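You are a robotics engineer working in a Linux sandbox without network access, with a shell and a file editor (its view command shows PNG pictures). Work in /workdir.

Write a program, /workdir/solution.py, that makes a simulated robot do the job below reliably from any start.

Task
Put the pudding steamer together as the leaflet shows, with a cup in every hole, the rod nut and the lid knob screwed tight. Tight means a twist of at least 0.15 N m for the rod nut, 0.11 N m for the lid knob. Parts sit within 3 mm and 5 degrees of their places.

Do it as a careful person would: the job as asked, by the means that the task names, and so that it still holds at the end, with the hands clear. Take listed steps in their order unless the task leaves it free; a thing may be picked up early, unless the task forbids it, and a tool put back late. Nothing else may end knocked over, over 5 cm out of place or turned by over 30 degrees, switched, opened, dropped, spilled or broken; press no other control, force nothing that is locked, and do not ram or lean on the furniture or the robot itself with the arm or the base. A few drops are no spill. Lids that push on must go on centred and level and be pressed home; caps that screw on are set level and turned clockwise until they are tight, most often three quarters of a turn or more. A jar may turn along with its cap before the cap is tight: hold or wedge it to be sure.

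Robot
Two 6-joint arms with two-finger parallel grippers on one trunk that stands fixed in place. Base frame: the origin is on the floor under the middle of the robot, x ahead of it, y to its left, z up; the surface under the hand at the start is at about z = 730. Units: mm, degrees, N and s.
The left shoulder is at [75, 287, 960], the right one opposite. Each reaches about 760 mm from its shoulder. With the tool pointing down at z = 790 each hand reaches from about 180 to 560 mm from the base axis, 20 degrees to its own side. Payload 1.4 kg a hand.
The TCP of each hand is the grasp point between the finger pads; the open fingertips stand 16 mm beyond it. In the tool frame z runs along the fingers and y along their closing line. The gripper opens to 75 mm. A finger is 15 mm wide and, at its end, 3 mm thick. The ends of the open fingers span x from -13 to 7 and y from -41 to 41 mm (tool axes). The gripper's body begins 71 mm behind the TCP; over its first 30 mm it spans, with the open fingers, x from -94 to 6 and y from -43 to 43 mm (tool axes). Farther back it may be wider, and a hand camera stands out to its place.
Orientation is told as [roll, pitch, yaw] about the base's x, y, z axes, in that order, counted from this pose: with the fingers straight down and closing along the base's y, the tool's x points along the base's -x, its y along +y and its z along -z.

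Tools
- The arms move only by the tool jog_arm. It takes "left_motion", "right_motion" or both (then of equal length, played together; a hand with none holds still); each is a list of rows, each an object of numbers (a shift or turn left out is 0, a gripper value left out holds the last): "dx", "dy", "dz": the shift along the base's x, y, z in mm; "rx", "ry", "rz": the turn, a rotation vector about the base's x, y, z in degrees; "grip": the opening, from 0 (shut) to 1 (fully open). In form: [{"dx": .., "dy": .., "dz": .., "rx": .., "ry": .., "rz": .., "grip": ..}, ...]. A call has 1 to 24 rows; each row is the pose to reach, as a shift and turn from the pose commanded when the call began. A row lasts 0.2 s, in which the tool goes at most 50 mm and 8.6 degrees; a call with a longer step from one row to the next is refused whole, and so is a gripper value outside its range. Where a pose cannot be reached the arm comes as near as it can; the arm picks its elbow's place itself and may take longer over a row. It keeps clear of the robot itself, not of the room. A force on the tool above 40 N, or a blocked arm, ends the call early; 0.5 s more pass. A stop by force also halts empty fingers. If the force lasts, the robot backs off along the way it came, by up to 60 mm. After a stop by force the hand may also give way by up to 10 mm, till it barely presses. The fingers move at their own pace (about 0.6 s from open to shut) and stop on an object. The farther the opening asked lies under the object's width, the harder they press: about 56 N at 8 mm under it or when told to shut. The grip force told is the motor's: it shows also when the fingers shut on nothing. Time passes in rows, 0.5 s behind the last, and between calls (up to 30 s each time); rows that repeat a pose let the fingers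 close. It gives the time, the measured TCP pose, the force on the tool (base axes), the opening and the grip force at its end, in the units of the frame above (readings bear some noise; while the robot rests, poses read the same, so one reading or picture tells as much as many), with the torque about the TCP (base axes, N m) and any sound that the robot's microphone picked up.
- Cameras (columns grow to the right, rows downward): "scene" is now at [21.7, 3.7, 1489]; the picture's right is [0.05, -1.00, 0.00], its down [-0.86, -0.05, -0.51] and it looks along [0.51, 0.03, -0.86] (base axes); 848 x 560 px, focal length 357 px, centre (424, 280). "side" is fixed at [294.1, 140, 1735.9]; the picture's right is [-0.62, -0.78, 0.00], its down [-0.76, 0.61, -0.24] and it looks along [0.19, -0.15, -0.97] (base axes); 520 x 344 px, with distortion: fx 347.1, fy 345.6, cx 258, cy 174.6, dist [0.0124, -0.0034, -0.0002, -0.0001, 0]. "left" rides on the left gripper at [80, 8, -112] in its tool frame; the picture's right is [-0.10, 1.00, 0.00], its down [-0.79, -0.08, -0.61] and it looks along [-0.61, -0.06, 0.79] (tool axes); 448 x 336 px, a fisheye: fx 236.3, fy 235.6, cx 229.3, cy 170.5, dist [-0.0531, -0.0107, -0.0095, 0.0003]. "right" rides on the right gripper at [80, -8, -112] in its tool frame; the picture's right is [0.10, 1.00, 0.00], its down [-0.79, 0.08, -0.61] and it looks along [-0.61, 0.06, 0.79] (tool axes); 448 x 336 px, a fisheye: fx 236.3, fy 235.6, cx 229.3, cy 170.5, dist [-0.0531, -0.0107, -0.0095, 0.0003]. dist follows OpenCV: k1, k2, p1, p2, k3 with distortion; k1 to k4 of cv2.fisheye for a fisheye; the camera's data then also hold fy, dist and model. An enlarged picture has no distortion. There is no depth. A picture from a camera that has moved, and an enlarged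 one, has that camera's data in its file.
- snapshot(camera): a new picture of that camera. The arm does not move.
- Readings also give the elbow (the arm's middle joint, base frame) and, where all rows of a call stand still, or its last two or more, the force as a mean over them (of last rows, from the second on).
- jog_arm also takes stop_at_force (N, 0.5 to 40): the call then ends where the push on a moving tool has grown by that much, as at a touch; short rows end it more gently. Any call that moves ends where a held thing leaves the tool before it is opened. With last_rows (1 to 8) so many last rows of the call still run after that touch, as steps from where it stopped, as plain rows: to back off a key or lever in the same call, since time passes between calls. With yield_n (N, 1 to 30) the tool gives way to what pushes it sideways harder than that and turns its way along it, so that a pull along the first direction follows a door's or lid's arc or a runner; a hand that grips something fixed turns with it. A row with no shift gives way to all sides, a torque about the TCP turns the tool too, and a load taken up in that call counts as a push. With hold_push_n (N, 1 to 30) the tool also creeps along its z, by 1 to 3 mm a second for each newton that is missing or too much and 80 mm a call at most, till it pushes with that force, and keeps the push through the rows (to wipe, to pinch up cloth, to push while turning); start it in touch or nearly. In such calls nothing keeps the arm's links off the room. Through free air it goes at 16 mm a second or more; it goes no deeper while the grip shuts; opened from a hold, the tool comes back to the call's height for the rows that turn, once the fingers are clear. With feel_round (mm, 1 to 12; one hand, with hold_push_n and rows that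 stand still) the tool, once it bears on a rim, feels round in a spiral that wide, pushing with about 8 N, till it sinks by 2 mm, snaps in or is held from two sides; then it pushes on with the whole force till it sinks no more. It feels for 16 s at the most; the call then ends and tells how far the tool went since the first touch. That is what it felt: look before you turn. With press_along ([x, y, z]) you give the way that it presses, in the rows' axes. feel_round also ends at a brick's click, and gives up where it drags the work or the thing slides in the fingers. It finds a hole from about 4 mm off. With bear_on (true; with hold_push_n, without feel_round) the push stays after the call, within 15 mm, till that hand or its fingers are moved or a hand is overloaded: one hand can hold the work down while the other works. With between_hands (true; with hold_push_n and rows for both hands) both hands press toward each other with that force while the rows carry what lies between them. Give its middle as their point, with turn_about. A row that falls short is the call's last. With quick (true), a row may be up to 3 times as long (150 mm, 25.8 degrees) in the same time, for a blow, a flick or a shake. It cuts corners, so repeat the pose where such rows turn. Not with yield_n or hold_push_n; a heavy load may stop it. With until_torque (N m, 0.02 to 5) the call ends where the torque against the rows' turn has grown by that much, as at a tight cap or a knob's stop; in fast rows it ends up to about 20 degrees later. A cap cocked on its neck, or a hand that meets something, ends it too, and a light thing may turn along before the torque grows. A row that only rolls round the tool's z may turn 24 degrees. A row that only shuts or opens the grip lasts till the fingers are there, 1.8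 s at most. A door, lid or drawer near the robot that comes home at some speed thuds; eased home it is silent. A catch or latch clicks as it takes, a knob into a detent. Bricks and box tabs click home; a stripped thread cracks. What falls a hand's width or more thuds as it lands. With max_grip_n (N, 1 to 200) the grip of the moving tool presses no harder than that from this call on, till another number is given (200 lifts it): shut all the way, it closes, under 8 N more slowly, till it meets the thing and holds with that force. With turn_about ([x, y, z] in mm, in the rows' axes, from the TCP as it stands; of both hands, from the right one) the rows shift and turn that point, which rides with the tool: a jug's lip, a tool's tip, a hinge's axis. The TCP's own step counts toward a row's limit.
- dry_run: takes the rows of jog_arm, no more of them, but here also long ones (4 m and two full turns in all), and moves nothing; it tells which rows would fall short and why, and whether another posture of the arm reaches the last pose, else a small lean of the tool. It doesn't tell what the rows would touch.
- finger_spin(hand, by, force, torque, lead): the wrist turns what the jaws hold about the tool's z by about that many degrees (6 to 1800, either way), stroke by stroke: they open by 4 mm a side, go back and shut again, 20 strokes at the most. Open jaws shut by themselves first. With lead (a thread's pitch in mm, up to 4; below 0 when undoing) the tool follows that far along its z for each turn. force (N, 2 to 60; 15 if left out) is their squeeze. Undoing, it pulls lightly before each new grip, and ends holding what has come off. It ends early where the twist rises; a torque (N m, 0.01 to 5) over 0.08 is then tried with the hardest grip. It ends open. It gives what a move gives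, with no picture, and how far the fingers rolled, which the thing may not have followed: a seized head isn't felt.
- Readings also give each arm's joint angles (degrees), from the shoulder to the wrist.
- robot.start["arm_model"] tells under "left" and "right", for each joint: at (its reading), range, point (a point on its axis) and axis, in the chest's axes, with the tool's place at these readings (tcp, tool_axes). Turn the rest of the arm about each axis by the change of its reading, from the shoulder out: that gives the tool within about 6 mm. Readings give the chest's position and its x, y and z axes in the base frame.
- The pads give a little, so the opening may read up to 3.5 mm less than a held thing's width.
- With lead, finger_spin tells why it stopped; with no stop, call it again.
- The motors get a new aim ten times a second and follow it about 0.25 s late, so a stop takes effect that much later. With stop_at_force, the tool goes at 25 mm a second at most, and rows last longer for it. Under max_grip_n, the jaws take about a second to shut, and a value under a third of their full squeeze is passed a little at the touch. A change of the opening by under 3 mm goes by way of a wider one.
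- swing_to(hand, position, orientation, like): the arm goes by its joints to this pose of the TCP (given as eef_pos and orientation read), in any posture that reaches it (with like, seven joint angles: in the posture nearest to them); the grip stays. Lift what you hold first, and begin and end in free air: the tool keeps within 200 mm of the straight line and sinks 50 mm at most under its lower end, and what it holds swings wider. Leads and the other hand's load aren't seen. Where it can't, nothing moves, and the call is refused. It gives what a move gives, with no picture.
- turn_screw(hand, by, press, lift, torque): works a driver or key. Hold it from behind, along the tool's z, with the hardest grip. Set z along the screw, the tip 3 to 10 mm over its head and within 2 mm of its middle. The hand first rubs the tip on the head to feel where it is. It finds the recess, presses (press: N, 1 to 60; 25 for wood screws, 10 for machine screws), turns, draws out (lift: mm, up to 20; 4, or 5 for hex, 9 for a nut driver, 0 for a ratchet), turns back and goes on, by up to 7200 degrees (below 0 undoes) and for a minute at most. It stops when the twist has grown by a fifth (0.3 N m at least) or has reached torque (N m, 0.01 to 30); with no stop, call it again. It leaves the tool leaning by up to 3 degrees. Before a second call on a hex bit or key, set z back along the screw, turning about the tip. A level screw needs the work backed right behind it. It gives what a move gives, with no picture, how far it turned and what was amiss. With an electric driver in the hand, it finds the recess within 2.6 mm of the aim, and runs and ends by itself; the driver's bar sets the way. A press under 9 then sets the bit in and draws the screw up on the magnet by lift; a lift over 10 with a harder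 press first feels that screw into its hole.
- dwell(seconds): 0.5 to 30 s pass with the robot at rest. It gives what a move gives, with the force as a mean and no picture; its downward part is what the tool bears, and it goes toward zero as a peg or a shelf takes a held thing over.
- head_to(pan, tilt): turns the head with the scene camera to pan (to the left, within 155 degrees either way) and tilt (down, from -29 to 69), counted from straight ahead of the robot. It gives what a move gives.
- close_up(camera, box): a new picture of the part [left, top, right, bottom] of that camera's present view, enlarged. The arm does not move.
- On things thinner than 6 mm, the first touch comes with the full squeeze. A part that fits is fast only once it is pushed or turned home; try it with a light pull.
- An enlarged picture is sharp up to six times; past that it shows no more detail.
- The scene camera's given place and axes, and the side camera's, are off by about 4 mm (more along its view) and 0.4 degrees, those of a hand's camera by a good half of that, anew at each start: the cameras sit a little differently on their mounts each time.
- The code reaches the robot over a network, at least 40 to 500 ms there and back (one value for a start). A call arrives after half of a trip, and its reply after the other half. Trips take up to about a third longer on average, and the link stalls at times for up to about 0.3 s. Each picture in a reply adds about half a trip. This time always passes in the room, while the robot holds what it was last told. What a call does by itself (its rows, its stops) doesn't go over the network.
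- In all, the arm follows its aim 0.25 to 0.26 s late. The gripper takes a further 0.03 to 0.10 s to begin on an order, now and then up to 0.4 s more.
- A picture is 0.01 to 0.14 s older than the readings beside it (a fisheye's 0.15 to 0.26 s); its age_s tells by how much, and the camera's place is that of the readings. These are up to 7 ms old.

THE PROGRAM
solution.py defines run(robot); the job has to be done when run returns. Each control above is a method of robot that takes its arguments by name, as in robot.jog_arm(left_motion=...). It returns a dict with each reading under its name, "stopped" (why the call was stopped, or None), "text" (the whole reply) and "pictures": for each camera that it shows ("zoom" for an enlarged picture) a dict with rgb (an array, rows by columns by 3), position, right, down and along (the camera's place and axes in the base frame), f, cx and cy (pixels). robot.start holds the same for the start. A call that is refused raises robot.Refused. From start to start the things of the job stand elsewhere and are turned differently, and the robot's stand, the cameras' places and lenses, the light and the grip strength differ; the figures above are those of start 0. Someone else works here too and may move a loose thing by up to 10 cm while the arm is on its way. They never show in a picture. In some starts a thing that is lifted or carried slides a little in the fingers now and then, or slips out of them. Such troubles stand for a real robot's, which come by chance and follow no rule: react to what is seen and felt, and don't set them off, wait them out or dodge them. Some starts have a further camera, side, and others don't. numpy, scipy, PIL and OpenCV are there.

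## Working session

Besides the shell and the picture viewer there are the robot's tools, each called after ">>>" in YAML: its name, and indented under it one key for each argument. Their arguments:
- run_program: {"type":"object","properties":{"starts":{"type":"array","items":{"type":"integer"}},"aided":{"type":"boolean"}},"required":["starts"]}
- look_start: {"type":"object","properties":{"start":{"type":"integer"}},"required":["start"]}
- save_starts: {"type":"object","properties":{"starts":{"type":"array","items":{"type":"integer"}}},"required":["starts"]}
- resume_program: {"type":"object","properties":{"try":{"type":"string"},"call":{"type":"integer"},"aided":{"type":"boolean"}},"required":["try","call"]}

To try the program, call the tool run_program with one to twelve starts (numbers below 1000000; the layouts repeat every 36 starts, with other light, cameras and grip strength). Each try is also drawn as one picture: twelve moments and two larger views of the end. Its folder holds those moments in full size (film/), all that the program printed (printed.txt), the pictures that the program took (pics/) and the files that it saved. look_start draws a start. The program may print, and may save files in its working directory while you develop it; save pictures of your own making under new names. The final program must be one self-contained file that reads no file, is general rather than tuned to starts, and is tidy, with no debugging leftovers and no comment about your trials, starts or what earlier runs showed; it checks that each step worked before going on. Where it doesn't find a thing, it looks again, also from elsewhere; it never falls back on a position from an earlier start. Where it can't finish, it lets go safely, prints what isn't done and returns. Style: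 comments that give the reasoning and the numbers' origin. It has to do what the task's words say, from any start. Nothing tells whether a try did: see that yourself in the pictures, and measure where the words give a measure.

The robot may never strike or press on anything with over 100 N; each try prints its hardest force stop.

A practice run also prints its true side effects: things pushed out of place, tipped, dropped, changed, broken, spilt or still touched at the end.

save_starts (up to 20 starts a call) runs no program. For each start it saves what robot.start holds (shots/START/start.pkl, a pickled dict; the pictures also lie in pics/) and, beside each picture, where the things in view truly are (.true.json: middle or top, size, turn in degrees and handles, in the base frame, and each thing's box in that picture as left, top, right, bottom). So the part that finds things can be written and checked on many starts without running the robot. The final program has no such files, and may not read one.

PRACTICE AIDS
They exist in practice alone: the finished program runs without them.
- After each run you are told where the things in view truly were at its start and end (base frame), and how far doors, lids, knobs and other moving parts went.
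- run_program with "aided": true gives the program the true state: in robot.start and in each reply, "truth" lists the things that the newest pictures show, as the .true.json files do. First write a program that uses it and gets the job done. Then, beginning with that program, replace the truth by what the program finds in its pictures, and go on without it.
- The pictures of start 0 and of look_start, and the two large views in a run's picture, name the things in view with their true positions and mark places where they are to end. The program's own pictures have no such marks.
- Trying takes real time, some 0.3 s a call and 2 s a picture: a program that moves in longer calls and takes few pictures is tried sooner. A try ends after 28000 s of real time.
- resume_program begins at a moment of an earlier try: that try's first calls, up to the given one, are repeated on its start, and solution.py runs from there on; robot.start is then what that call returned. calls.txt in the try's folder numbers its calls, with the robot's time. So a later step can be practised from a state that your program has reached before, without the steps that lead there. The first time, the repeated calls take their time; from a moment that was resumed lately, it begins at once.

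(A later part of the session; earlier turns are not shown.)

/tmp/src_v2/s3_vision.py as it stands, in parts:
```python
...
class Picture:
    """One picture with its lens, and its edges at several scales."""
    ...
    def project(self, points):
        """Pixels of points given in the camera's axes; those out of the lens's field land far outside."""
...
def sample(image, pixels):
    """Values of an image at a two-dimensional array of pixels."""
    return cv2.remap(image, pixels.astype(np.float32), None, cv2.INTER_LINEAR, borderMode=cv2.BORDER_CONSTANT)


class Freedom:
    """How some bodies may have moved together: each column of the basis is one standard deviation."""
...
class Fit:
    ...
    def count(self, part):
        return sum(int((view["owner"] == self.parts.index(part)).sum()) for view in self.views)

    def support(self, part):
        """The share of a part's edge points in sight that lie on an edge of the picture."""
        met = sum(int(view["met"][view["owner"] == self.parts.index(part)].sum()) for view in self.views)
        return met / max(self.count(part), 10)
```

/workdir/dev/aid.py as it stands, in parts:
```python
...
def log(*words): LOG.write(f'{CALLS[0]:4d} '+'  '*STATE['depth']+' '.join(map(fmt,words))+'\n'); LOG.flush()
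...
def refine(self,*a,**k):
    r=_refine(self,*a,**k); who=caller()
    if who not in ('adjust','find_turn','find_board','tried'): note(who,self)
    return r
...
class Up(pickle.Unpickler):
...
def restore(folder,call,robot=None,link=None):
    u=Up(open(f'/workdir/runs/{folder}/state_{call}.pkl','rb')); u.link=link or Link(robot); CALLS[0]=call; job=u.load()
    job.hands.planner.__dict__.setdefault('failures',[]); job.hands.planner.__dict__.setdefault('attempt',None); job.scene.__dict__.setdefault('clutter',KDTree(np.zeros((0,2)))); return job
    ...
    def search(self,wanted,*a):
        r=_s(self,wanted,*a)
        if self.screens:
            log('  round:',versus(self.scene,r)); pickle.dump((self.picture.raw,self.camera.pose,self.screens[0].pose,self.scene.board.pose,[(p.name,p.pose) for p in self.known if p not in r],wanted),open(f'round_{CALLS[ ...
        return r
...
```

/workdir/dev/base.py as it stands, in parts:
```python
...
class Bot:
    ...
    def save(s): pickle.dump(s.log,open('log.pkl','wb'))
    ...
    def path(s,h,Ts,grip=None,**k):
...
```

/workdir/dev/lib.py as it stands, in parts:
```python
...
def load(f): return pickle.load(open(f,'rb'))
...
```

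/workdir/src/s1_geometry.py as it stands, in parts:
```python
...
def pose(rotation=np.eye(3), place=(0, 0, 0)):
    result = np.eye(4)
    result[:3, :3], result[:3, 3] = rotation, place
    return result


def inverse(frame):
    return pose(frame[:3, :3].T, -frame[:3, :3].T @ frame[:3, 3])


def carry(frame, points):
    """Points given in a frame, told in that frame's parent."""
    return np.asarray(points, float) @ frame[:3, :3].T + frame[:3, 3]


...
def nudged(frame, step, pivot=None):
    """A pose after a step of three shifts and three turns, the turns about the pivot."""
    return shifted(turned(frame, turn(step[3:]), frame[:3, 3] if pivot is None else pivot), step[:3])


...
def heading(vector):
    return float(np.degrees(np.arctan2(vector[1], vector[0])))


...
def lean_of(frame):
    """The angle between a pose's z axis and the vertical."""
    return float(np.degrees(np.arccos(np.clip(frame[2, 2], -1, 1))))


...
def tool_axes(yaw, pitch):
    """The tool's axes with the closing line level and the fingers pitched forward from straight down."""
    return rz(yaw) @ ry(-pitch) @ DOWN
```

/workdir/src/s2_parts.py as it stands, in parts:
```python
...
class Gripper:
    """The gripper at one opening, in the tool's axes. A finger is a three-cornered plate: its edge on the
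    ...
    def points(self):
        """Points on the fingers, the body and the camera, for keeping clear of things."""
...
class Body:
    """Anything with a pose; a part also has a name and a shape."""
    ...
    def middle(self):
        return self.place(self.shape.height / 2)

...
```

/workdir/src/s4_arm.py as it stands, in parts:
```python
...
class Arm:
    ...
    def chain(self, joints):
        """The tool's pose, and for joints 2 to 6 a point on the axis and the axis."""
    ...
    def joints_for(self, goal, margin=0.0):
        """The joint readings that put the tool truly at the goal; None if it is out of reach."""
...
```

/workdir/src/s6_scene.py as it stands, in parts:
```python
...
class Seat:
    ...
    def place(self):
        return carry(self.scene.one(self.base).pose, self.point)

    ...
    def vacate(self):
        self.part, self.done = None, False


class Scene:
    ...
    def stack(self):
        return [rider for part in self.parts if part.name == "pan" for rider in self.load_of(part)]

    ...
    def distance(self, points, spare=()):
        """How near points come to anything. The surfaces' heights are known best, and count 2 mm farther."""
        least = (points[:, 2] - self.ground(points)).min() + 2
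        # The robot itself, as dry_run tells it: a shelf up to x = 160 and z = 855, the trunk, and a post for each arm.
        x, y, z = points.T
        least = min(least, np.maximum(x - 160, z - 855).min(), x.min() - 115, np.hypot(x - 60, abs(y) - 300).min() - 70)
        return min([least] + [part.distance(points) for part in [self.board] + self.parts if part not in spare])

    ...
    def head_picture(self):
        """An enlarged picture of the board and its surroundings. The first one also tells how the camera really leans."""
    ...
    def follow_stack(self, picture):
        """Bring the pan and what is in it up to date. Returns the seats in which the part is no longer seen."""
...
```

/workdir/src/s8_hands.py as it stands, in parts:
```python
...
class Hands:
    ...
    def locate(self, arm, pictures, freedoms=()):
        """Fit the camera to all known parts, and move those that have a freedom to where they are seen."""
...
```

```bash
cd /workdir/runs/032_start3; awk -v a=312 -v b=340 '$1>=a && $1<=b' log.txt | cut -c1-240; ls 03[12]*.jpg
```

```text
 312   * 0312_087_locate cam [-0.1 -0.1 -0.3 -0.1 -0.1 0.0] boar:25:0.96 pan:113:0.68 foot:73:0.81 cup:18:0.67 lid:96:0.68 cup:86:0.64 flat:308:0.84 cup:99:0.67 cup:216:0.73
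 312   look_at= cup[461.0 -96.1 808.5]l0 e[-0.0 1.9 -0.5]t0
 312 put= pan[490.1 -68.4 764.6]l0 e[0.1 1.6 -0.4]t0; cup[461.4 -96.5 808.1]l0 e[0.4 1.5 -0.9]t0
 312 ===== seat 8 cup clock 543 real 586
 312 pick cup [220.2 230.4 751.4] lean 68.79 l-5/29 cost 30.63
 313   travel= r-0/39 [270.0 -470.0 990.0] miss [-1.5 -0.4 1.5 -0.3 -0.4 0.2]
 314   travel= l-5/29 [211.6 229.9 817.8] miss [-0.7 0.9 -0.2 -0.1 0.3 0.4]
 316   * 0316_088_locate cam [1.9 -0.8 0.2 -0.0 -0.1 -0.0] boar:37:0.95 pan:26:0.96 cup:242:0.79 cup:39:0.38 flat:27:0.56 cup:73:0.55 cup[1.1 -0.6 0.1 0.0 -0.2 0.1]
 316   look_at= cup[221.3 229.8 751.4]l69 e[2.3 1.8 0.4]t70
 317   land= approach miss [-1.0 0.8 -0.4 -0.1 0.2 -0.0] F [0.5 -0.3 0.7] Tz 0.05 w 66.20
 318   slide= sink [212.6 229.3 764.3] miss [-0.0 0.0 -0.1 -0.1 0.2 -0.1] F [-0.2 0.1 -0.3] Tz -0.02 w 66.20
 320   * 0320_089_locate cam [1.6 0.4 -0.3 -0.0 0.1 0.6] boar:20:0.05 pan:9:0.60 cup:232:0.00 cup:28:0.50 cup:12:0.58
 320   !! TROUBLE in look_at the left hand's camera does not show what was expected
 320 ===== take_stock clock 559 real 600
 321 slide= loosen [212.6 229.3 764.2] miss [-0.8 0.9 -0.3 0.1 0.2 0.1] F [-0.3 -0.1 1.2] Tz 0.00 w 66.20
 322 grip= 66.20 F [0.0 -0.4 0.7] Tz 0.02 w 66.20
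 323 travel= l-0/-39 [270.0 470.0 990.0] miss [0.6 -0.3 -2.2 -0.1 0.1 -0.3]
 323 survey
 330   * 0330_090_head_picture cam [0.0 0.0 0.0 0.0 0.0 0.0] boar:128:0.89
 330   * 0330_091_follow_stack cam [0.0 0.0 0.0 0.0 0.0 0.0] pan:121:0.92 foot:75:0.87 cup:24:0.75 cup:29:0.69 cup:38:0.47 flat:247:0.69 cup:107:0.38 cup:106:0.85
 330   * 0330_092_follow_stack cam [0.0 0.0 0.0 0.0 0.0 0.0] pan:120:0.91 foot:77:0.86 cup:23:0.78 cup:28:0.79 cup:37:0.84 flat:244:0.82 cup:107:0.79 cup:106:0.89
 330 survey= pan[490.4 -68.3 764.6]l0 e[0.4 1.7 -0.4]t0; foot[491.1 -68.0 791.1]l0 e[1.1 1.0 0.1]t0; cup[530.4 -79.7 765.9]l0 e[0.4 0.3 -0.1]t0; cup[481.5 -28.2 765.9]l0 e[-0.5 1.8 -0.1]t0; cup[461.4 -96.3 765.9]l0 e[-0.6 0.7 -0.1]t0; tube[
 330 ===== seat 8 cup clock 566 real 609
 330 pick cup [220.2 230.4 751.4] lean 68.79 l-5/29 cost 35.80
 331   travel= l-5/29 [211.7 229.9 817.8] miss [-1.1 -0.4 -1.0 -0.3 0.1 0.2]
 333   * 0333_093_locate cam [1.2 -0.3 0.2 0.1 0.2 -0.1] boar:36:1.00 pan:25:0.96 cup:36:0.53 flat:26:0.65 cup:69:0.65 cup:242:0.79 cup[1.3 -0.4 0.0 0.0 -0.2 -0.0]
 333   look_at= cup[221.6 230.0 751.4]l69 e[2.6 2.0 0.4]t70
 335   land= approach miss [0.4 0.5 -0.0 0.2 0.1 -0.1] F [-0.3 1.1 -0.9] Tz -0.03 w 66.20
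 336   slide= sink [212.9 229.5 764.3] miss [0.4 -0.2 0.2 0.1 -0.1 -0.1] F [0.6 0.0 0.8] Tz -0.02 w 66.20
 338   * 0338_094_locate cam [1.9 0.3 0.0 0.0 0.2 0.6] boar:20:0.05 pan:9:0.60 cup:29:0.38 cup:12:0.58 cup:230:0.00
 338   !! TROUBLE in look_at the left hand's camera does not show what was expected
 338 ===== take_stock clock 580 real 621
 339 slide= loosen [213.3 229.3 764.5] miss [-0.7 0.2 -0.3 -0.0 0.2 0.0] F [0.4 0.0 -0.6] Tz 0.00 w 66.20
 340 grip= 66.20 F [0.0 -0.5 -0.6] Tz -0.02 w 66.20
0312_087_locate.jpg
0316_088_locate.jpg
0320_089_locate.jpg
```

```bash
cd /workdir/runs/032_start3; rm -f /tmp/m.png; python3 -c "
from PIL import Image
a=[Image.open(f) for f in ('0316_088_locate.jpg','0320_089_locate.jpg')]
w=max(i.width for i in a); im=Image.new('RGB',(w,sum(i.height for i in a))); y=0
for i in a: im.paste(i,(0,y)); y+=i.height
im.save('/tmp/m.png')"
```

```text
(no output)
```

View /tmp/m.png

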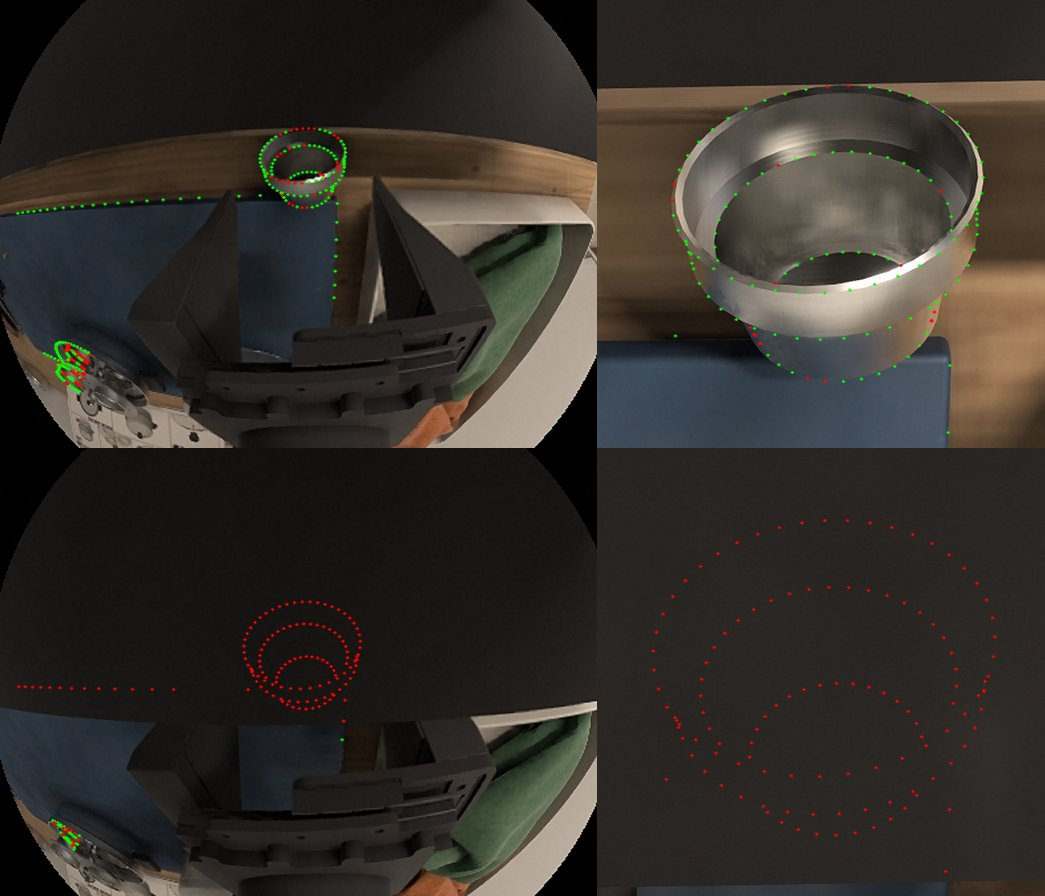

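```bash
cd /workdir/runs/032_start11; grep -E '^ 199 survey=|search_stack' log.txt | cut -c1-900 | head -5; rm -f /tmp/m.png; python3 -c "
from PIL import Image
import glob
a=[Image.open(glob.glob(f+'*.jpg')[0]) for f in ('0176_051','0176_054','0191_055')]
w=max(i.width for i in a); im=Image.new('RGB',(w,sum(i.height for i in a))); y=0
for i in a: im.paste(i,(0,y)); y+=i.height
im.save('/tmp/m.png')"
```

```text
 199 survey= pan[584.3 -33.3 764.6]l0 e[1.3 0.7 -0.4]t0; foot[584.3 -34.2 791.3]l0 e[3.3 0.8 0.3]t0; cup[624.7 -41.1 766.1]l0 e[1.7 0.9 0.1]t0; cup[570.1 4.3 766.1]l0 e[2.1 1.3 0.1]t0; flat[679.7 -238.2 750.0]l0 e[3.7 0.8 0.0]t0; lid[690.3 206.9 790.0]l0 e[2.3 1.9 -1.0]t0; nut[447.6 -116.1 750.9]l0 e[2.6 -0.1 -0.1]t0; cup[556.7 187.9 757.6]l0 e[0.7 0.9 -0.4]t0; cup[475.6 188.9 757.9]l1 e[0.6 0.9 -0.1]t0; cup[557.6 269.0 757.6]l0 e[0.6 1.0 -0.4]t0; knob[441.7 -258.2 755.6]l0 e[3.7 -0.2 -0.4]t0; tube[506.4 -119.6 762.0]l0 e[2.4 0.4 0.0]t0; cup[361.7 -180.7 751.7]l64 e[-194.3 -114.7 -14.3]t0 MISSING []
 318   search_stack cup
 346   search_stack cup
 367   search_stack cup
 378   search_stack cup
```

View /tmp/m.png

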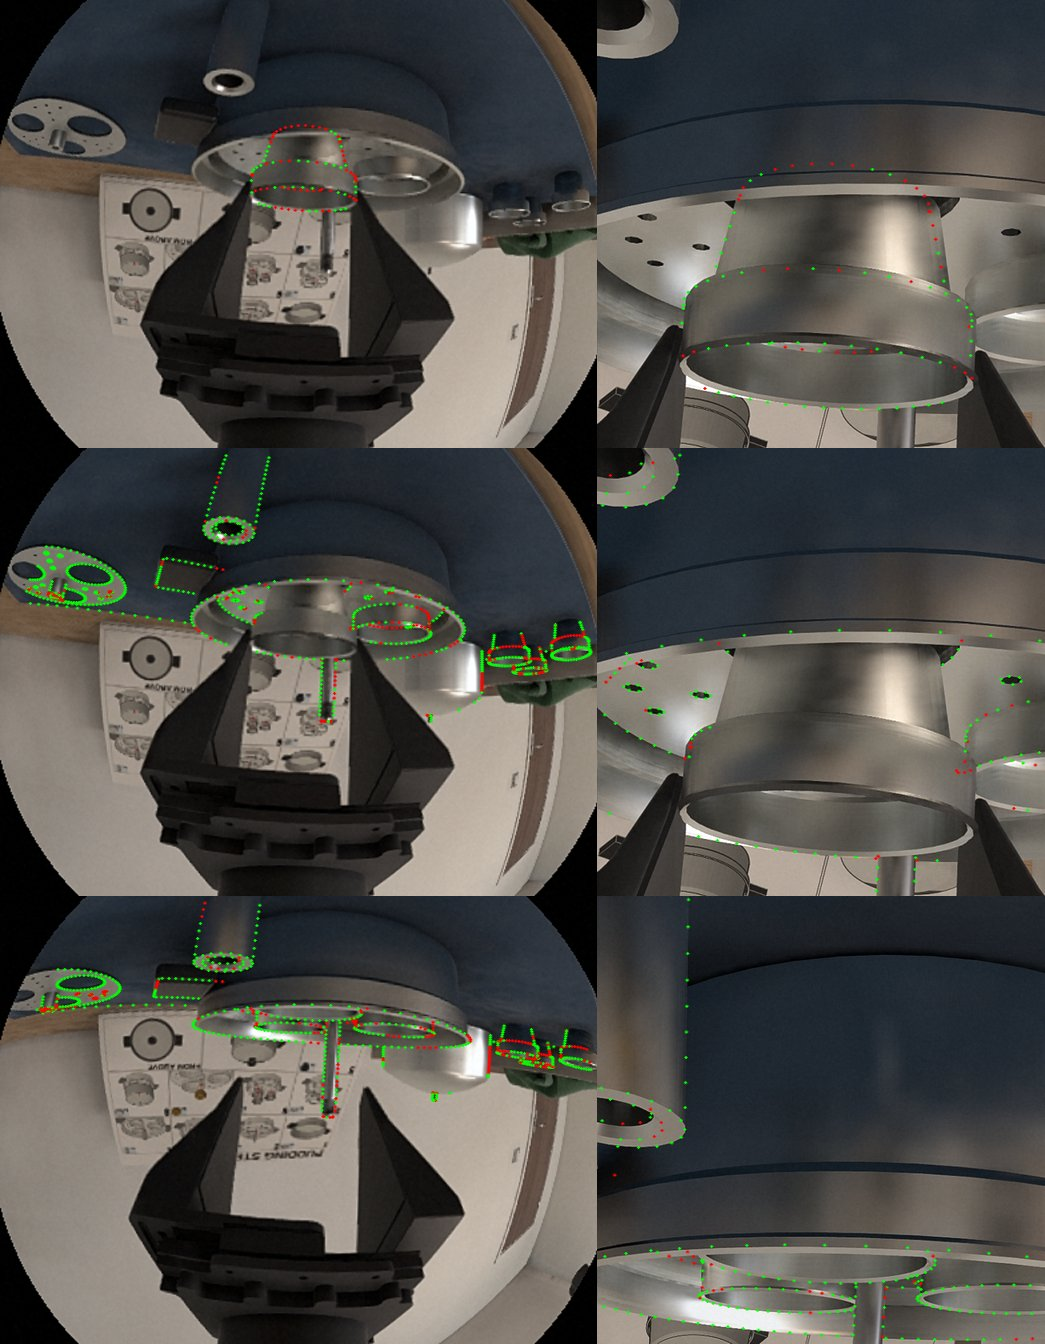

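```bash
cd /workdir/runs/032_start11; sed -n 176,190p calls.txt | cut -c1-300; ls film | head -20; cd /workdir/dev; cat > /tmp/t.py <<'E'
import os; os.chdir('/tmp')
import sys; sys.path.insert(0,'/workdir/dev')
from aid import *
class L:
    readings={}
job=restore('032_start11',156,link=L())
S=job.scene; arm=job.hands.arms[1]
for z in (830,802,790,784):
    g=pose(tool_axes(heading(np.array([542,-71,0])-arm.shoulder),46),[542.4,-71.4,z])
    j=arm.joints_for(g); print(z,j)
    P=carry(g,Gripper(50).points())
    for p in S.parts:
        d=p.distance(P)
        if d<30: print('  ',p.name,p.place(),d)
    print('  cam',carry(g,arm.mount[:3,3]), P[-27:,2].min())
    t,pts,ax=arm.chain(j); print(pts.round())
E
python3 /tmp/t.py
```

```text
176 299.6 s close_up
177 302.3 s jog_arm
178 303.6 s jog_arm
179 304.6 s jog_arm
180 305.6 s jog_arm
181 308.8 s jog_arm
182 310.0 s jog_arm
183 310.9 s jog_arm
184 311.9 s jog_arm
185 312.9 s jog_arm
186 313.9 s jog_arm
187 315.1 s jog_arm
188 316.4 s jog_arm
189 318.4 s jog_arm
190 318.5 s snapshot
00_0s.png
01_44s.png
02_116s.png
03_168s.png
04_247s.png
05_326s.png
06_405s.png
07_533s.png
08_654s.png
09_736s.png
10_839s.png
11_941s.png
830 [24.1  38.38 99.05 -2.52 87.48  0.62]
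   footed tier [576.81 -35.55 744.58] 29.0
  cam [ 420.18 -137.24  851.21] 828.2511968123732
[[  78. -292.  960.]
 [ 228. -225. 1167.]
 [ 419. -139. 1027.]
 [ 467. -118.  975.]
 [ 467. -118.  975.]]
802 [ 24.13  41.99 100.28  -7.35  87.51   0.64]
   pan [578.43 -35.11 742.  ] 13.5906982421875
   footed tier [576.81 -35.55 744.58] 16.0
   cup [561.81   2.6  750.48] 23.778296
  cam [ 420.18 -137.24  823.21] 800.2511968123732
[[  78. -292.  960.]
 [ 239. -220. 1156.]
 [ 419. -139.  999.]
 [ 467. -117.  947.]
 [ 467. -117.  947.]]
790 [ 24.15  43.66 100.6   -9.34  87.52   0.65]
   pan [578.43 -35.11 742.  ] 5.793799877166748
   footed tier [576.81 -35.55 744.58] 4.0
   cup [561.81   2.6  750.48] 20.1969
  cam [ 420.18 -137.24  811.21] 788.2511968123732
[[  78. -292.  960.]
 [ 244. -217. 1151.]
 [ 419. -139.  987.]
 [ 467. -117.  935.]
 [ 467. -117.  935.]]
784 [ 24.15  44.52 100.72 -10.31  87.52   0.65]
   pan [578.43 -35.11 742.  ] 3.0
   tube [ 506.39 -119.56  742.  ] 27.396894
   footed tier [576.81 -35.55 744.58] -3.0
   cup [561.81   2.6  750.48] 20.0
  cam [ 420.18 -137.24  805.21] 782.2511968123732
[[  78. -292.  960.]
 [ 247. -216. 1148.]
 [ 419. -139.  981.]
 [ 467. -117.  929.]
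 [ 467. -117.  929.]]
```

```bash
cd /workdir/dev; cat > /tmp/t.py <<'E'
import os; os.chdir('/tmp')
import sys,glob; sys.path.insert(0,'/workdir/dev')
from aid import *
np.set_printoptions(precision=1,suppress=True)
for a,b in (('0173_049','0173_050'),('0176_051','0176_054')):
    h=pickle.load(open(glob.glob(f'/workdir/runs/032_start11/{a}*.pkl')[0],'rb')); l=pickle.load(open(glob.glob(f'/workdir/runs/032_start11/{b}*.pkl')[0],'rb'))
    cup=l['camfit']@inverse(h['cam'])@h['parts'][0][2]
    print('est cup mid',carry(cup,[0,0,15.65]),'lean',lean_of(cup),cup[:3,2]*57.3)
    for n,p0,p,_ in l['parts']:
        if n in('pan','footed tier'): print(n,carry(p,[0,0,SHAPES[n].height/2]))
    for t in l['truth']:
        if abs(t['centre'][0]-560)<40 and abs(t['centre'][1]+50)<40: print(t['name'],t['centre'],t['tilt'],t['size'])
E
python3 /tmp/t.py; cd /workdir/runs/032_start11;  awk -v a=85 -v b=156 '$1>=a && $1<=b' log.txt | grep -v '\*' | cut -c1-150
```

```text
est cup mid [549.9 -67.6 809.2] lean 0.3031917387442007 [ 0.3 -0.  57.3]
pan [578.2 -35.2 764.7]
footed tier [576.2 -35.2 791.2]
steamer pan [576.0, -37.0, 765.0] 0 [210.0, 162.0, 46.0]
footed tier [574.0, -37.0, 791.0] 0 [138.0, 138.0, 93.0]
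pudding cup [549.0, -68.0, 809.0] 1 [51.0, 48.0, 32.0]
est cup mid [550.5 -66.5 788.9] lean 0.2413132186584097 [ 0.2  0.1 57.3]
pan [578.3 -35.1 764.6]
footed tier [575.9 -35.1 791.4]
steamer pan [576.0, -37.0, 765.0] 0 [210.0, 162.0, 46.0]
footed tier [574.0, -37.0, 791.0] 0 [138.0, 138.0, 93.0]
pudding cup [549.0, -67.0, 788.0] 1 [51.0, 48.0, 32.0]
  85   look_at= foot[683.0 -15.3 791.4]l0 e[2.0 0.7 0.4]t0
  85 put= pan[681.5 -16.2 764.6]l0 e[1.5 0.8 -0.4]t0; foot[683.1 -15.2 791.1]l0 e[2.1 0.8 0.1]t0
  85 ===== seat 1 cup clock 161 real 203
  85 pull_pan [-110.0 -20.0 0.0]
  86   travel= r55/0 [676.9 -18.0 871.8] miss [4.9 2.6 10.3 0.8 -1.9 0.2]
  88   look_at= foot[682.8 -14.0 791.2]l0 e[1.8 2.0 0.2]t0 over seat [1.9 1.4 0.1]
  92   land= approach miss [1.4 1.3 1.7 0.2 -0.2 0.1] F [-0.6 -0.6 0.2] Tz -0.01 w 23.90
  93   slide= sink [676.6 -16.9 826.4] miss [-0.9 0.1 -1.5 0.0 0.2 0.1] F [-0.3 -0.7 0.3] Tz -0.03 w 23.90
  95   look_at= foot[682.8 -15.2 791.3]l0 e[1.8 0.8 0.3]t0 over seat [1.8 0.6 0.2]
  96   grip= 0 200 F [0.0 -0.5 0.2] Tz -0.04 w 7.10
  97   slide= pull_pan [565.1 -36.1 825.4] miss [2.0 -1.2 -0.5 0.3 -0.5 -0.2] F [1.8 0.3 1.0] Tz 0.03 w 7.10
  98   slide= pull_pan [567.1 -37.3 824.9] miss [0.6 -0.9 0.4 0.2 -0.1 -0.4] F [-1.2 0.1 0.5] Tz -0.02 w 7.10
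  99   grip= 19.10 F [0.0 0.2 0.4] Tz -0.02 w 19.20
 100   slide= leave_stack [566.7 -38.1 859.4] miss [-1.1 -2.4 -3.0 -0.2 0.4 -0.1] F [0.0 0.7 -0.1] Tz -0.01 w 19.20
 102   see_stack= [2.0 -0.1 0.0 0.0 0.0 0.0] pan[577.1 -34.6 764.6]l0 e[1.1 2.4 -0.4]t0; foot[575.2 -34.5 791.3]l0 e[2.2 2.5 0.3]t0
 102 centre_tiers 2.40 [2.0 -0.1 0.0 0.0 0.0 0.0]
 102 pick cup [483.8 112.8 757.6] lean 0.00 r40/0 cost 13.02
 103   travel= r40/0 [480.2 109.3 808.8] miss [-1.7 0.6 -1.7 -0.1 -0.0 0.0]
 105   look_at= cup[483.8 113.6 757.6]l0 e[0.8 1.6 -0.4]t0
 108   land= approach miss [0.6 -0.4 0.4 -0.0 0.2 -0.1] F [0.3 0.7 0.0] Tz 0.00 w 66.00
 109   slide= sink [480.2 110.1 783.5] miss [0.0 -0.4 -1.2 -0.2 0.4 0.0] F [-0.1 0.3 0.5] Tz 0.01 w 66.00
 111   look_at= cup[484.1 114.0 757.6]l0 e[1.1 2.0 -0.4]t0
 112   grip= 0 15 F [0.7 -0.3 -0.2] Tz -0.01 w 48.70
 113   slide= pick [480.1 110.1 817.7] miss [-0.7 -1.8 -5.3 -0.5 0.9 0.2] F [0.2 0.3 -0.6] Tz 0.01 w 48.70
 115 put cup [615.7 -40.9 750.5]
 116   travel= r41/-15 [611.5 -41.6 846.8] miss [0.5 -1.3 -3.7 -0.1 0.4 -0.1]
 117   land= put miss [-0.3 -0.2 -0.7 -0.0 0.5 -0.1] F [-0.8 -1.3 0.2] Tz 0.02 w 47.40
 120   land= put miss [0.4 -0.2 -1.0 0.2 0.2 -0.1] F [0.4 -0.7 -0.4] Tz 0.01 w 47.40
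 122   pass_gate 20 2 False
 123     land= pass_gate miss [0.6 0.7 0.8 0.4 0.2 -0.0] F [-0.8 0.1 1.1] Tz -0.02 w 47.40
 124     slide= pass_gate [608.3 -43.3 799.4] miss [-0.9 -0.7 -1.2 0.2 0.6 -0.1] F [0.7 -0.1 0.6] Tz -0.02 w 47.40
 124   pass_gate= [0.0 0.0 0.0]
 125   slide= lower [608.3 -43.3 787.4] miss [1.0 -0.0 3.2 0.4 0.1 -0.0] F [-0.3 -0.3 1.2] Tz 0.00 w 47.40
 126   grip= 58 F [-0.7 -0.1 1.3] Tz 0.01 w 58.00
 127   slide= let_go [609.3 -43.2 830.7] miss [-0.5 -0.6 -4.8 -0.2 0.7 0.2] F [0.4 -0.4 0.0] Tz -0.03 w 58.00
 129   look_at= cup[616.5 -41.4 767.0]l0 e[0.5 1.6 1.0]t0
 129 put= pan[578.2 -34.7 764.6]l0 e[2.2 2.3 -0.4]t0; cup[616.3 -41.2 766.1]l0 e[0.3 1.8 0.1]t0
 129 ===== seat 2 cup clock 224 real 261
 129 centre_tiers 2.40 [2.3 0.1 0.0 0.0 0.0 0.0]
 129 pick cup [476.5 270.0 757.6] lean 0.00 l30/-0 cost 10.53
 130   travel= r-0/39 [270.0 -470.0 990.0] miss [-3.6 1.1 -1.3 0.1 0.5 -0.2]
 131   travel= l30/-0 [472.9 270.2 809.6] miss [-1.3 -2.4 -0.4 -0.4 -0.0 -0.4]
 133   look_at= cup[477.6 269.5 757.6]l0 e[1.6 0.5 -0.4]t0
 134   land= approach miss [0.1 -0.4 0.2 -0.1 0.2 0.0] F [0.4 0.3 -0.4] Tz -0.01 w 66.00
 135   slide= sink [474.0 269.8 784.3] miss [-0.9 0.0 -1.2 -0.1 0.3 0.1] F [0.6 0.5 0.8] Tz -0.02 w 66.00
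 137   look_at= cup[477.4 269.8 757.6]l0 e[1.4 0.8 -0.4]t0
 138   grip= 0 15 F [0.3 0.4 -0.3] Tz -0.03 w 49.90
 139   slide= pick [471.3 268.5 818.5] miss [-0.8 -0.1 -1.4 0.0 0.3 0.0] F [-0.1 0.7 -0.2] Tz 0.05 w 49.90
 141 put cup [561.1 3.4 750.5]
 143   travel= l30/-15 [557.1 7.5 848.4] miss [0.6 -1.2 4.2 -0.3 -0.2 -0.2]
 144   land= put miss [-0.6 0.2 -0.7 0.0 0.1 0.1] F [-1.0 0.0 -1.4] Tz 0.03 w 49.30
 147   land= put miss [-1.1 0.4 0.8 -0.2 0.3 -0.0] F [0.4 -0.5 -0.2] Tz 0.03 w 49.30
 149   pass_gate 20 2 False
 150     land= pass_gate miss [0.4 0.0 -0.0 -0.1 0.1 0.1] F [-0.5 -0.1 0.3] Tz 0.03 w 49.30
 151     slide= pass_gate [557.5 7.5 801.8] miss [-0.6 0.5 -0.2 0.1 0.2 0.1] F [0.1 -0.1 -0.6] Tz 0.01 w 49.30
 151   pass_gate= [0.0 0.0 0.0]
 152   slide= lower [557.5 7.5 789.8] miss [0.2 -0.4 1.4 -0.1 0.1 0.0] F [-0.5 0.3 2.0] Tz -0.01 w 49.00
 153   grip= 58 F [1.0 -0.3 0.3] Tz -0.02 w 58.00
 154   slide= let_go [557.2 7.0 830.7] miss [0.8 0.3 0.3 0.0 0.1 -0.0] F [4.1 -2.2 -0.3] Tz 0.02 w 58.00
 156   look_at= cup[562.5 2.7 766.3]l0 e[2.5 1.7 0.3]t0
 156 put= pan[578.4 -35.1 764.6]l0 e[2.4 1.9 -0.4]t0; cup[561.8 2.6 766.1]l0 e[1.8 1.6 0.1]t0
 156 ===== seat 3 cup clock 266 real 296
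 156 centre_tiers 2.40 [1.6 0.4 0.0 0.0 0.0 0.0]
 156 pick cup [555.8 107.0 757.6] lean 0.00 r45/0 cost 13.05
```

```bash
cd /workdir/dev; cat > /tmp/t.py <<'E'
import os; os.chdir('/tmp')
import sys; sys.path.insert(0,'/workdir/dev')
from aid import *
np.set_printoptions(precision=2,suppress=True)
class L:
    readings={}
job=restore('032_start11',156,link=L())
S=job.scene; arm=job.hands.arms[1]
def show(p,pitch,m):
    g=pose(tool_axes(heading(np.array(p)-arm.shoulder),pitch),p); j=arm.joints_for(g); k=arm.joints_for(nudged(g,np.array(m))); print(p,'j',j,'lag',k-j)
show([542.4,-71.4,810.7],46,[-0.4,-0.1,-2.1,-0.2,0.6,-0.1])
show([542.4,-71.4,796.2],46,[3.4,1.7,6.0,0.4,-0.7,0.0])
show([542.4,-71.4,792.2],46,[5.1,2.7,9.6,0.7,-1.2,0.1])
show([542.4,-71.4,784.2],46,[8.9,5.1,16.1,1.4,-2.6,0.1])
show([542.4,-71.4,784.2],46,[5.6,0.7,5.9,0.5,-0.9,0.1])
show([676.9,-18.0,871.8],55,[4.9,2.6,10.3,0.8,-1.9,0.2])
show([550.2,104.2,816.7],45,[-1.2,-1.7,-7.0,-0.4,0.7,-0.0])
show([608.3,-43.3,787.4],41,[1.0,-0.0,3.2,0.4,0.1,-0.0])
E
python3 /tmp/t.py; rm -f /tmp/m.png; cd /workdir/runs/032_start11;  python3 -c "
from PIL import Image
import glob
a=[Image.open(glob.glob(f)[0]) for f in ('0088_*locate.jpg','film/03_168s.png')]
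w=max(i.width for i in a); im=Image.new('RGB',(w,sum(i.height for i in a))); y=0
for i in a: im.paste(i,(0,y)); y+=i.height
im.save('/tmp/m.png')"
```

```text
[542.4, -71.4, 810.7] j [24.14 40.83 99.97 -5.88 87.55  0.68] lag [ 0.01  0.38 -0.56  0.81  0.02  0.12]
[542.4, -71.4, 796.2] j [ 24.15  42.79 100.45  -8.32  87.56   0.69] lag [-0.01 -0.37 -0.45  0.01 -0.05  0.04]
[542.4, -71.4, 792.2] j [ 24.16  43.35 100.55  -8.98  87.56   0.69] lag [-0.03 -0.68 -0.49 -0.23 -0.18  0.01]
[542.4, -71.4, 784.2] j [ 24.16  44.49 100.71 -10.28  87.57   0.7 ] lag [ 0.03 -1.18 -0.25 -1.55 -0.15  0.09]
[542.4, -71.4, 784.2] j [ 24.16  44.49 100.71 -10.28  87.57   0.7 ] lag [-0.27 -0.17 -0.66 -0.2  -0.32 -0.19]
[676.9, -18.0, 871.8] j [23.38 64.94 44.72 16.15 87.58  0.81] lag [ 0.   -0.43 -0.09 -1.56 -0.12 -0.14]
[550.2, 104.2, 816.7] j [38.23 62.69 55.38 17.69 87.4   0.73] lag [-0.09  0.69 -0.16  0.27 -0.16  0.02]
[608.3, -43.3, 787.4] j [23.89 60.46 64.86 14.64 87.53  0.68] lag [-0.16 -0.14 -0.45  0.51 -0.42  0.14]
```

View /tmp/m.png

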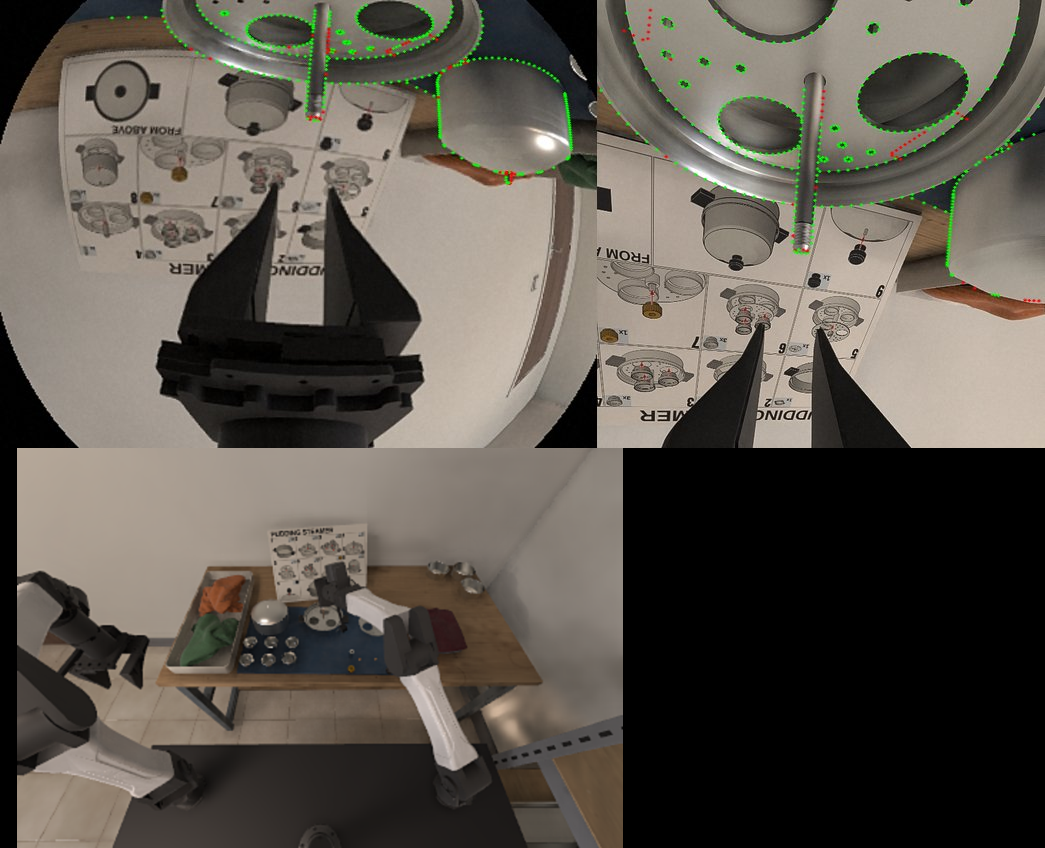

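```bash
cd /workdir/dev; cat sv2.py | head -30; cd ../runs/032_start11; awk -v a=309 -v b=335 '$1>=a && $1<=b' log.txt | cut -c1-700 | grep -v 'travel\|loosen\|grip='; ls 019*.pkl 031*.pkl
```

```text
from lib import *
import glob
def head(folder,k=0):
    a=load(sorted(glob.glob(f'/workdir/runs/{folder}/*head_picture.pkl'))[k]); pic=Picture(a['pics'][0]); S=Scene(None)
    S.camera=Body(a['camfit']); S.board=Body(a['parts'][0][2],'board'); return S,pic,a['truth']
if __name__=='__main__':
    S,pic,truth=head(sys.argv[1]); sv=Survey(S,pic,S.camera,[]); c=Survey.candidates
    def cand(self,*a):
        for m,p in c(self,*a):
            if m>.3: print(p.name,p.middle(),round(lean_of(p.pose)),round(m,2))
            yield m,p
    Survey.candidates=cand
    f=sv.search(S.missing())
    fit=Fit([pic],S.camera,f,[Freedom([S.camera],[.01]*6)]).refine((2,)); pic.rgb=np.uint8(np.clip(pic.rgb,0,255))
    Image.fromarray(overlay(fit,0,.7,r=.8)).save('/tmp/m.png')
 309   * 0309_084_locate cam [-0.3 -0.1 -0.7 -0.0 -0.1 -0.1] boar:53:1.00 pan:128:0.77 foot:206:0.30 cup:79:0.29 cup:39:0.46 flat:299:0.75 nut:63:0.86 cup:38:0.55 cup:59:0.54 tube:88:0.52 cup:214:0.30 pan[1.1 0.7 0.0 0.0 0.0 0.3] foot[3.0 3.2 0.0 0.0 0.0 0.9] cup[3.2 3.9 0.0 0.0 0.0 0.9]
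 309   !! TROUBLE in look_at the cup is not where it was expected: 30% of its edges are seen
 309 ===== take_stock clock 494 real 601
 313 survey
 318   * 0318_085_head_picture cam [0.0 0.0 0.0 0.0 0.0 0.0] boar:128:0.91 boar[4.1 0.0 0.0 0.0 0.0 -0.3]
 318   * 0318_086_follow_stack cam [0.0 0.0 0.0 0.0 0.0 0.0] pan:168:0.83 foot:235:0.27 cup:94:0.54 cup:107:0.50 pan[-0.6 -1.4 0.0 0.0 0.0 1.0]
 318   * 0318_087_follow_stack cam [0.0 0.0 0.0 0.0 0.0 0.0] pan:168:0.83 foot:236:0.36 cup:94:0.59 cup:108:0.62 pan[-0.5 -1.2 0.0 0.0 0.0 0.8]
 318   search_stack cup
 318 survey= pan[510.5 40.0 764.6]l0 e[1.5 1.0 -0.4]t0; foot[514.5 43.5 791.0]l0 e[5.5 2.5 -4.0]t7; cup[554.9 36.4 766.1]l0 e[3.9 0.4 -5.9]t7; cup[500.4 82.0 766.1]l0 e[3.4 1.0 -5.9]t7; flat[679.7 -238.2 750.0]l0 e[3.7 0.8 0.0]t0; lid[690.3 206.9 790.0]l0 e[2.3 1.9 -1.0]t0; nut[447.6 -116.1 750.9]l0 e[2.6 -0.1 -0.1]t0; cup[556.7 188.0 757.6]l0 e[0.7 1.0 -0.4]t0; cup[557.6 269.0 757.6]l0 e[0.6 1.0 -0.4]t0; knob[441.7 -258.2 755.6]l0 e[3.7 -0.2 -0.4]t0; tube[506.4 -119.5 762.0]l0 e[2.4 0.5 0.0]t0; cup[482.4 13.5 784.9]l12 e[0.4 0.5 1.9]t11 MISSING ['cup']
 320 * 0320_088_locate cam [-0.6 -0.6 0.4 0.1 -0.1 0.1] boar:35:1.00 pan:30:0.87 foot:18:0.06 cup:18:0.17 lid:79:0.80 cup:119:0.48 cup:118:0.56
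 324   round: cup[366.6 108.0 755.3]l90 e[-130.4 27.0 -16.7]t7
 324 ===== seat 3 cup clock 518 real 642
 324 centre_tiers 2.40 [-4.1 -3.4 0.0 0.0 0.0 0.0]
 327   * 0327_089_locate cam [-0.7 1.6 -0.2 -0.1 -0.1 0.1] boar:59:0.97 pan:253:0.83 foot:380:0.37 cup:156:0.41 cup:228:0.51 flat:129:0.72 lid:96:0.78 nut:63:0.84 cup:108:0.80 knob:86:0.60 tube:134:0.58 cup:240:0.83 foot[-0.2 -1.6 -1.0 0.0 0.0 -0.6] cup[-0.2 -2.0 0.0 0.0 0.0 -0.6] cup[0.2 -1.4 0.0 0.0 0.0 -0.6]
 327   !! TROUBLE in look_at the footed tier is not where it was expected: 37% of its edges are seen
 327 ===== take_stock clock 533 real 648
 330 survey
 335   * 0335_090_head_picture cam [0.0 0.0 0.0 0.0 0.0 0.0] boar:128:0.92 boar[3.9 -0.0 0.0 0.0 0.0 -0.2]
 335   * 0335_091_follow_stack cam [0.0 0.0 0.0 0.0 0.0 0.0] pan:170:0.81 foot:236:0.28 cup:96:0.53 cup:106:0.56 pan[1.7 6.4 0.0 0.0 0.0 -0.4] foot[1.3 7.8 0.0 0.0 0.0 -1.3] cup[1.1 6.8 0.0 0.0 0.0 -1.3]
 335   * 0335_092_follow_stack cam [0.0 0.0 0.0 0.0 0.0 0.0] pan:170:0.81 foot:231:0.33 cup:96:0.52 cup:106:0.50 pan[1.5 5.7 0.0 0.0 0.0 -0.4] foot[2.4 8.0 0.0 0.0 0.0 -0.9] cup[2.2 7.4 0.0 0.0 0.0 -0.9]
 335 survey= pan[512.2 45.3 764.6]l0 e[1.2 0.3 -0.4]t0; foot[516.7 49.9 790.1]l0 e[5.7 1.9 -4.9]t8; cup[556.9 41.8 766.1]l0 e[4.9 0.8 -6.9]t8; cup[503.7 88.8 766.1]l0 e[4.7 0.8 -6.9]t8; flat[679.7 -238.2 750.0]l0 e[3.7 0.8 0.0]t0; lid[690.3 206.9 790.0]l0 e[2.3 1.9 -1.0]t0; nut[447.6 -116.1 750.9]l0 e[2.6 -0.1 -0.1]t0; cup[556.7 188.0 757.6]l0 e[0.7 1.0 -0.4]t0; cup[557.6 269.0 757.6]l0 e[0.6 1.0 -0.4]t0; knob[441.7 -258.2 755.6]l0 e[3.7 -0.2 -0.4]t0; tube[506.4 -119.5 762.0]l0 e[2.4 0.5 0.0]t0; cup[824.1 337.8 751.5]l67 e[267.1 69.8 -6.5]t0; cup[361.7 -180.6 751.7]l64 e[-121.3 -199.6 -30.3]t12 MISSING []
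 335 ===== seat 3 cup clock 540 real 667
 335 centre_tiers 2.40 [-4.5 -4.6 0.0 0.0 0.0 0.0]
0191_055_locate.pkl
0199_056_head_picture.pkl
0199_057_follow_stack.pkl
0199_058_follow_stack.pkl
0318_085_head_picture.pkl
0318_086_follow_stack.pkl
0318_087_follow_stack.pkl
```

```bash
cd /workdir/dev; cat > seat.py <<'E'
import os; os.chdir('/tmp')
import sys,glob,re; sys.path.insert(0,'/workdir/dev')
from aid import *
import aid; aid.note=lambda *a:None
class L: readings={}
def tried(S,picture,name,frame,doubt):
    part = Body(frame, name)
    fit = Fit([picture], S.camera, [part], [Freedom([part], doubt, part.middle())], S.stack()).search().refine()
    return fit.support(part) * min(1, fit.count(part) / 60), fit.count(part)
def merit(S,pic,seat):
    name=seat.name; a=[];b=[]
    for yaw, rise in itertools.product(range(0, PERIODS.get(name, 1), 15), np.arange(0, HANDLING[name].gates[0][0] + 5, 7)):
        frame = pose(rz(yaw), seat.place() + rise * UP)
        a.append((*tried(S,pic,name,frame,[1, 1, 3, 0, 0, 5 * (name in PERIODS)]),rise)); b.append((*tried(S,pic,name,frame,[4,4, 3, 8,8, 5 * (name in PERIODS)]),rise))
    return '%s level %.2f/%d@%d askew %.2f/%d@%d'%(name,*max(a),*max(b))
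for folder in sys.argv[1:]:
    calls=[int(l.split()[0]) for l in open(f'/workdir/runs/{folder}/log.txt') if '===== take_stock' in l][1:3]
    heads=sorted(glob.glob(f'/workdir/runs/{folder}/*head_picture.pkl'))
    for c in calls:
        h=[f for f in heads if int(os.path.basename(f)[:4])>=c]
        if not h: continue
        a=load(h[0]); pic=Picture(a['pics'][0]); S=restore(folder,c,link=L()).scene
        if not S.stack(): continue
        S.follow_stack(pic)
        empty=[s for s in S.seats if not s.part]; out=[]
        if empty: out.append('EMPTY '+merit(S,pic,empty[0]))
        full=[s for s in S.seats if s.part]
        if full:
            s=full[-1]; S.parts.remove(s.part); s.vacate(); out.append('FULL '+merit(S,pic,s))
        print(folder,c,*out,sep=' | ',flush=True)
E
timeout 550 python3 seat.py 032_start11 032_start3 032_start15 032_start16 029_start6 029_start8 029_start10 029_start1 030_start15 030_start16 2>&1 | tail -30
```

```text
032_start11 | 191 | EMPTY cup level 0.78/105@7 askew 0.85/84@0 | FULL cup level 0.79/104@0 askew 0.82/104@0
032_start11 | 309 | EMPTY cup level 0.56/111@21 askew 0.83/116@21 | FULL cup level 0.62/108@0 askew 0.83/110@21
032_start3 | 164 | EMPTY cup level 0.31/108@0 askew 0.41/95@0 | FULL cup level 0.81/108@0 askew 0.85/88@0
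032_start3 | 320 | EMPTY cup level 0.28/108@21 askew 0.40/89@0 | FULL cup level 0.83/106@0 askew 0.84/86@0
032_start15 | 67 | EMPTY footed tier level 0.19/335@35 askew 0.22/330@28
032_start15 | 137 | EMPTY cup level 0.37/92@14 askew 0.49/80@7 | FULL footed tier level 0.91/315@0 askew 0.92/314@7
032_start16 | 899 | FULL knob level 0.91/97@7 askew 0.91/98@14
029_start6 | 248 | EMPTY cup level 0.30/84@0 askew 0.42/85@0 | FULL flat tier level 0.83/322@21 askew 0.84/322@0
029_start6 | 601 | EMPTY lid level 0.49/144@21 askew 0.69/137@0 | FULL nut level 0.91/67@14 askew 0.96/68@0
029_start8 | 29 | EMPTY footed tier level 0.20/318@28 askew 0.24/332@28
029_start8 | 268 | EMPTY cup level 0.29/103@14 askew 0.40/101@7 | FULL flat tier level 0.89/320@0 askew 0.89/322@0
029_start10 | 196 | EMPTY flat tier level 0.30/319@0 askew 0.37/331@0 | FULL tube level 0.56/62@0 askew 0.50/78@14
029_start10 | 694 | FULL knob level 0.88/97@7 askew 0.90/97@14
029_start1 | 142 | EMPTY cup level 0.48/69@0 askew 0.49/110@14 | FULL cup level 0.81/110@14 askew 0.82/88@0
029_start1 | 814 | FULL knob level 0.85/97@14 askew 0.82/97@14
030_start15 | 201 | EMPTY tube level 0.34/89@42 askew 0.55/84@14 | FULL cup level 0.82/106@14 askew 0.83/86@0
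030_start15 | 209 | EMPTY tube level 0.33/89@42 askew 0.58/77@35 | FULL cup level 0.81/106@21 askew 0.83/86@0
030_start16 | 132 | EMPTY cup level 0.28/87@0 askew 0.43/101@7 | FULL cup level 0.73/97@14 askew 0.80/89@0
030_start16 | 437 | EMPTY lid level 0.54/122@14 askew 0.59/145@21 | FULL nut level 0.93/68@14 askew 0.93/69@0
```

```bash
cd /workdir/dev; cat > /tmp/t.py <<'E'
import os; os.chdir('/tmp')
import sys,glob; sys.path.insert(0,'/workdir/dev')
from lib import *
np.set_printoptions(precision=1,suppress=True)
rays=[]
for f in ('0316_088','0320_089'):
    a=load(glob.glob(f'/workdir/runs/032_start3/{f}*.pkl')[0]); p=Picture(a['pics'][0]); cam=a['camfit'] if f[3]=='6' else a['cam']
    print('cam',cam[:3,3])
    col=p.rgb[:,150].astype(float).sum(1); 
    for z in (845,855):
        xs=np.arange(100,220,.5); pts=np.c_[xs,0*xs+150,0*xs+z]; pts[:,1]=cam[1,3]-10
        px=p.project(carry(inverse(cam),pts)); v=sample(p.rgb.astype(np.float32),px[None])[0]; g=np.abs(np.diff(v,axis=0)).sum(1)*(v[1:].sum(1)>20)*(v[:-1].sum(1)>20)
        k=np.argmax(g>2.0); print(z,xs[k])
E
python3 /tmp/t.py; cat ed.py
```

```text
cam [145.7 234.4 934.7]
845 131.0
855 130.5
cam [144.9 234.3 880.8]
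845 140.5
855 140.0
def sub(f,a,b,n=1):
    p=f'/workdir/src/{f}.py' if '/' not in f else f; s=open(p).read(); assert s.count(a)>=1,(f,a); assert n!=1 or s.count(a)==1,(f,a,s.count(a)); open(p,'w').write(s.replace(a,b))
```

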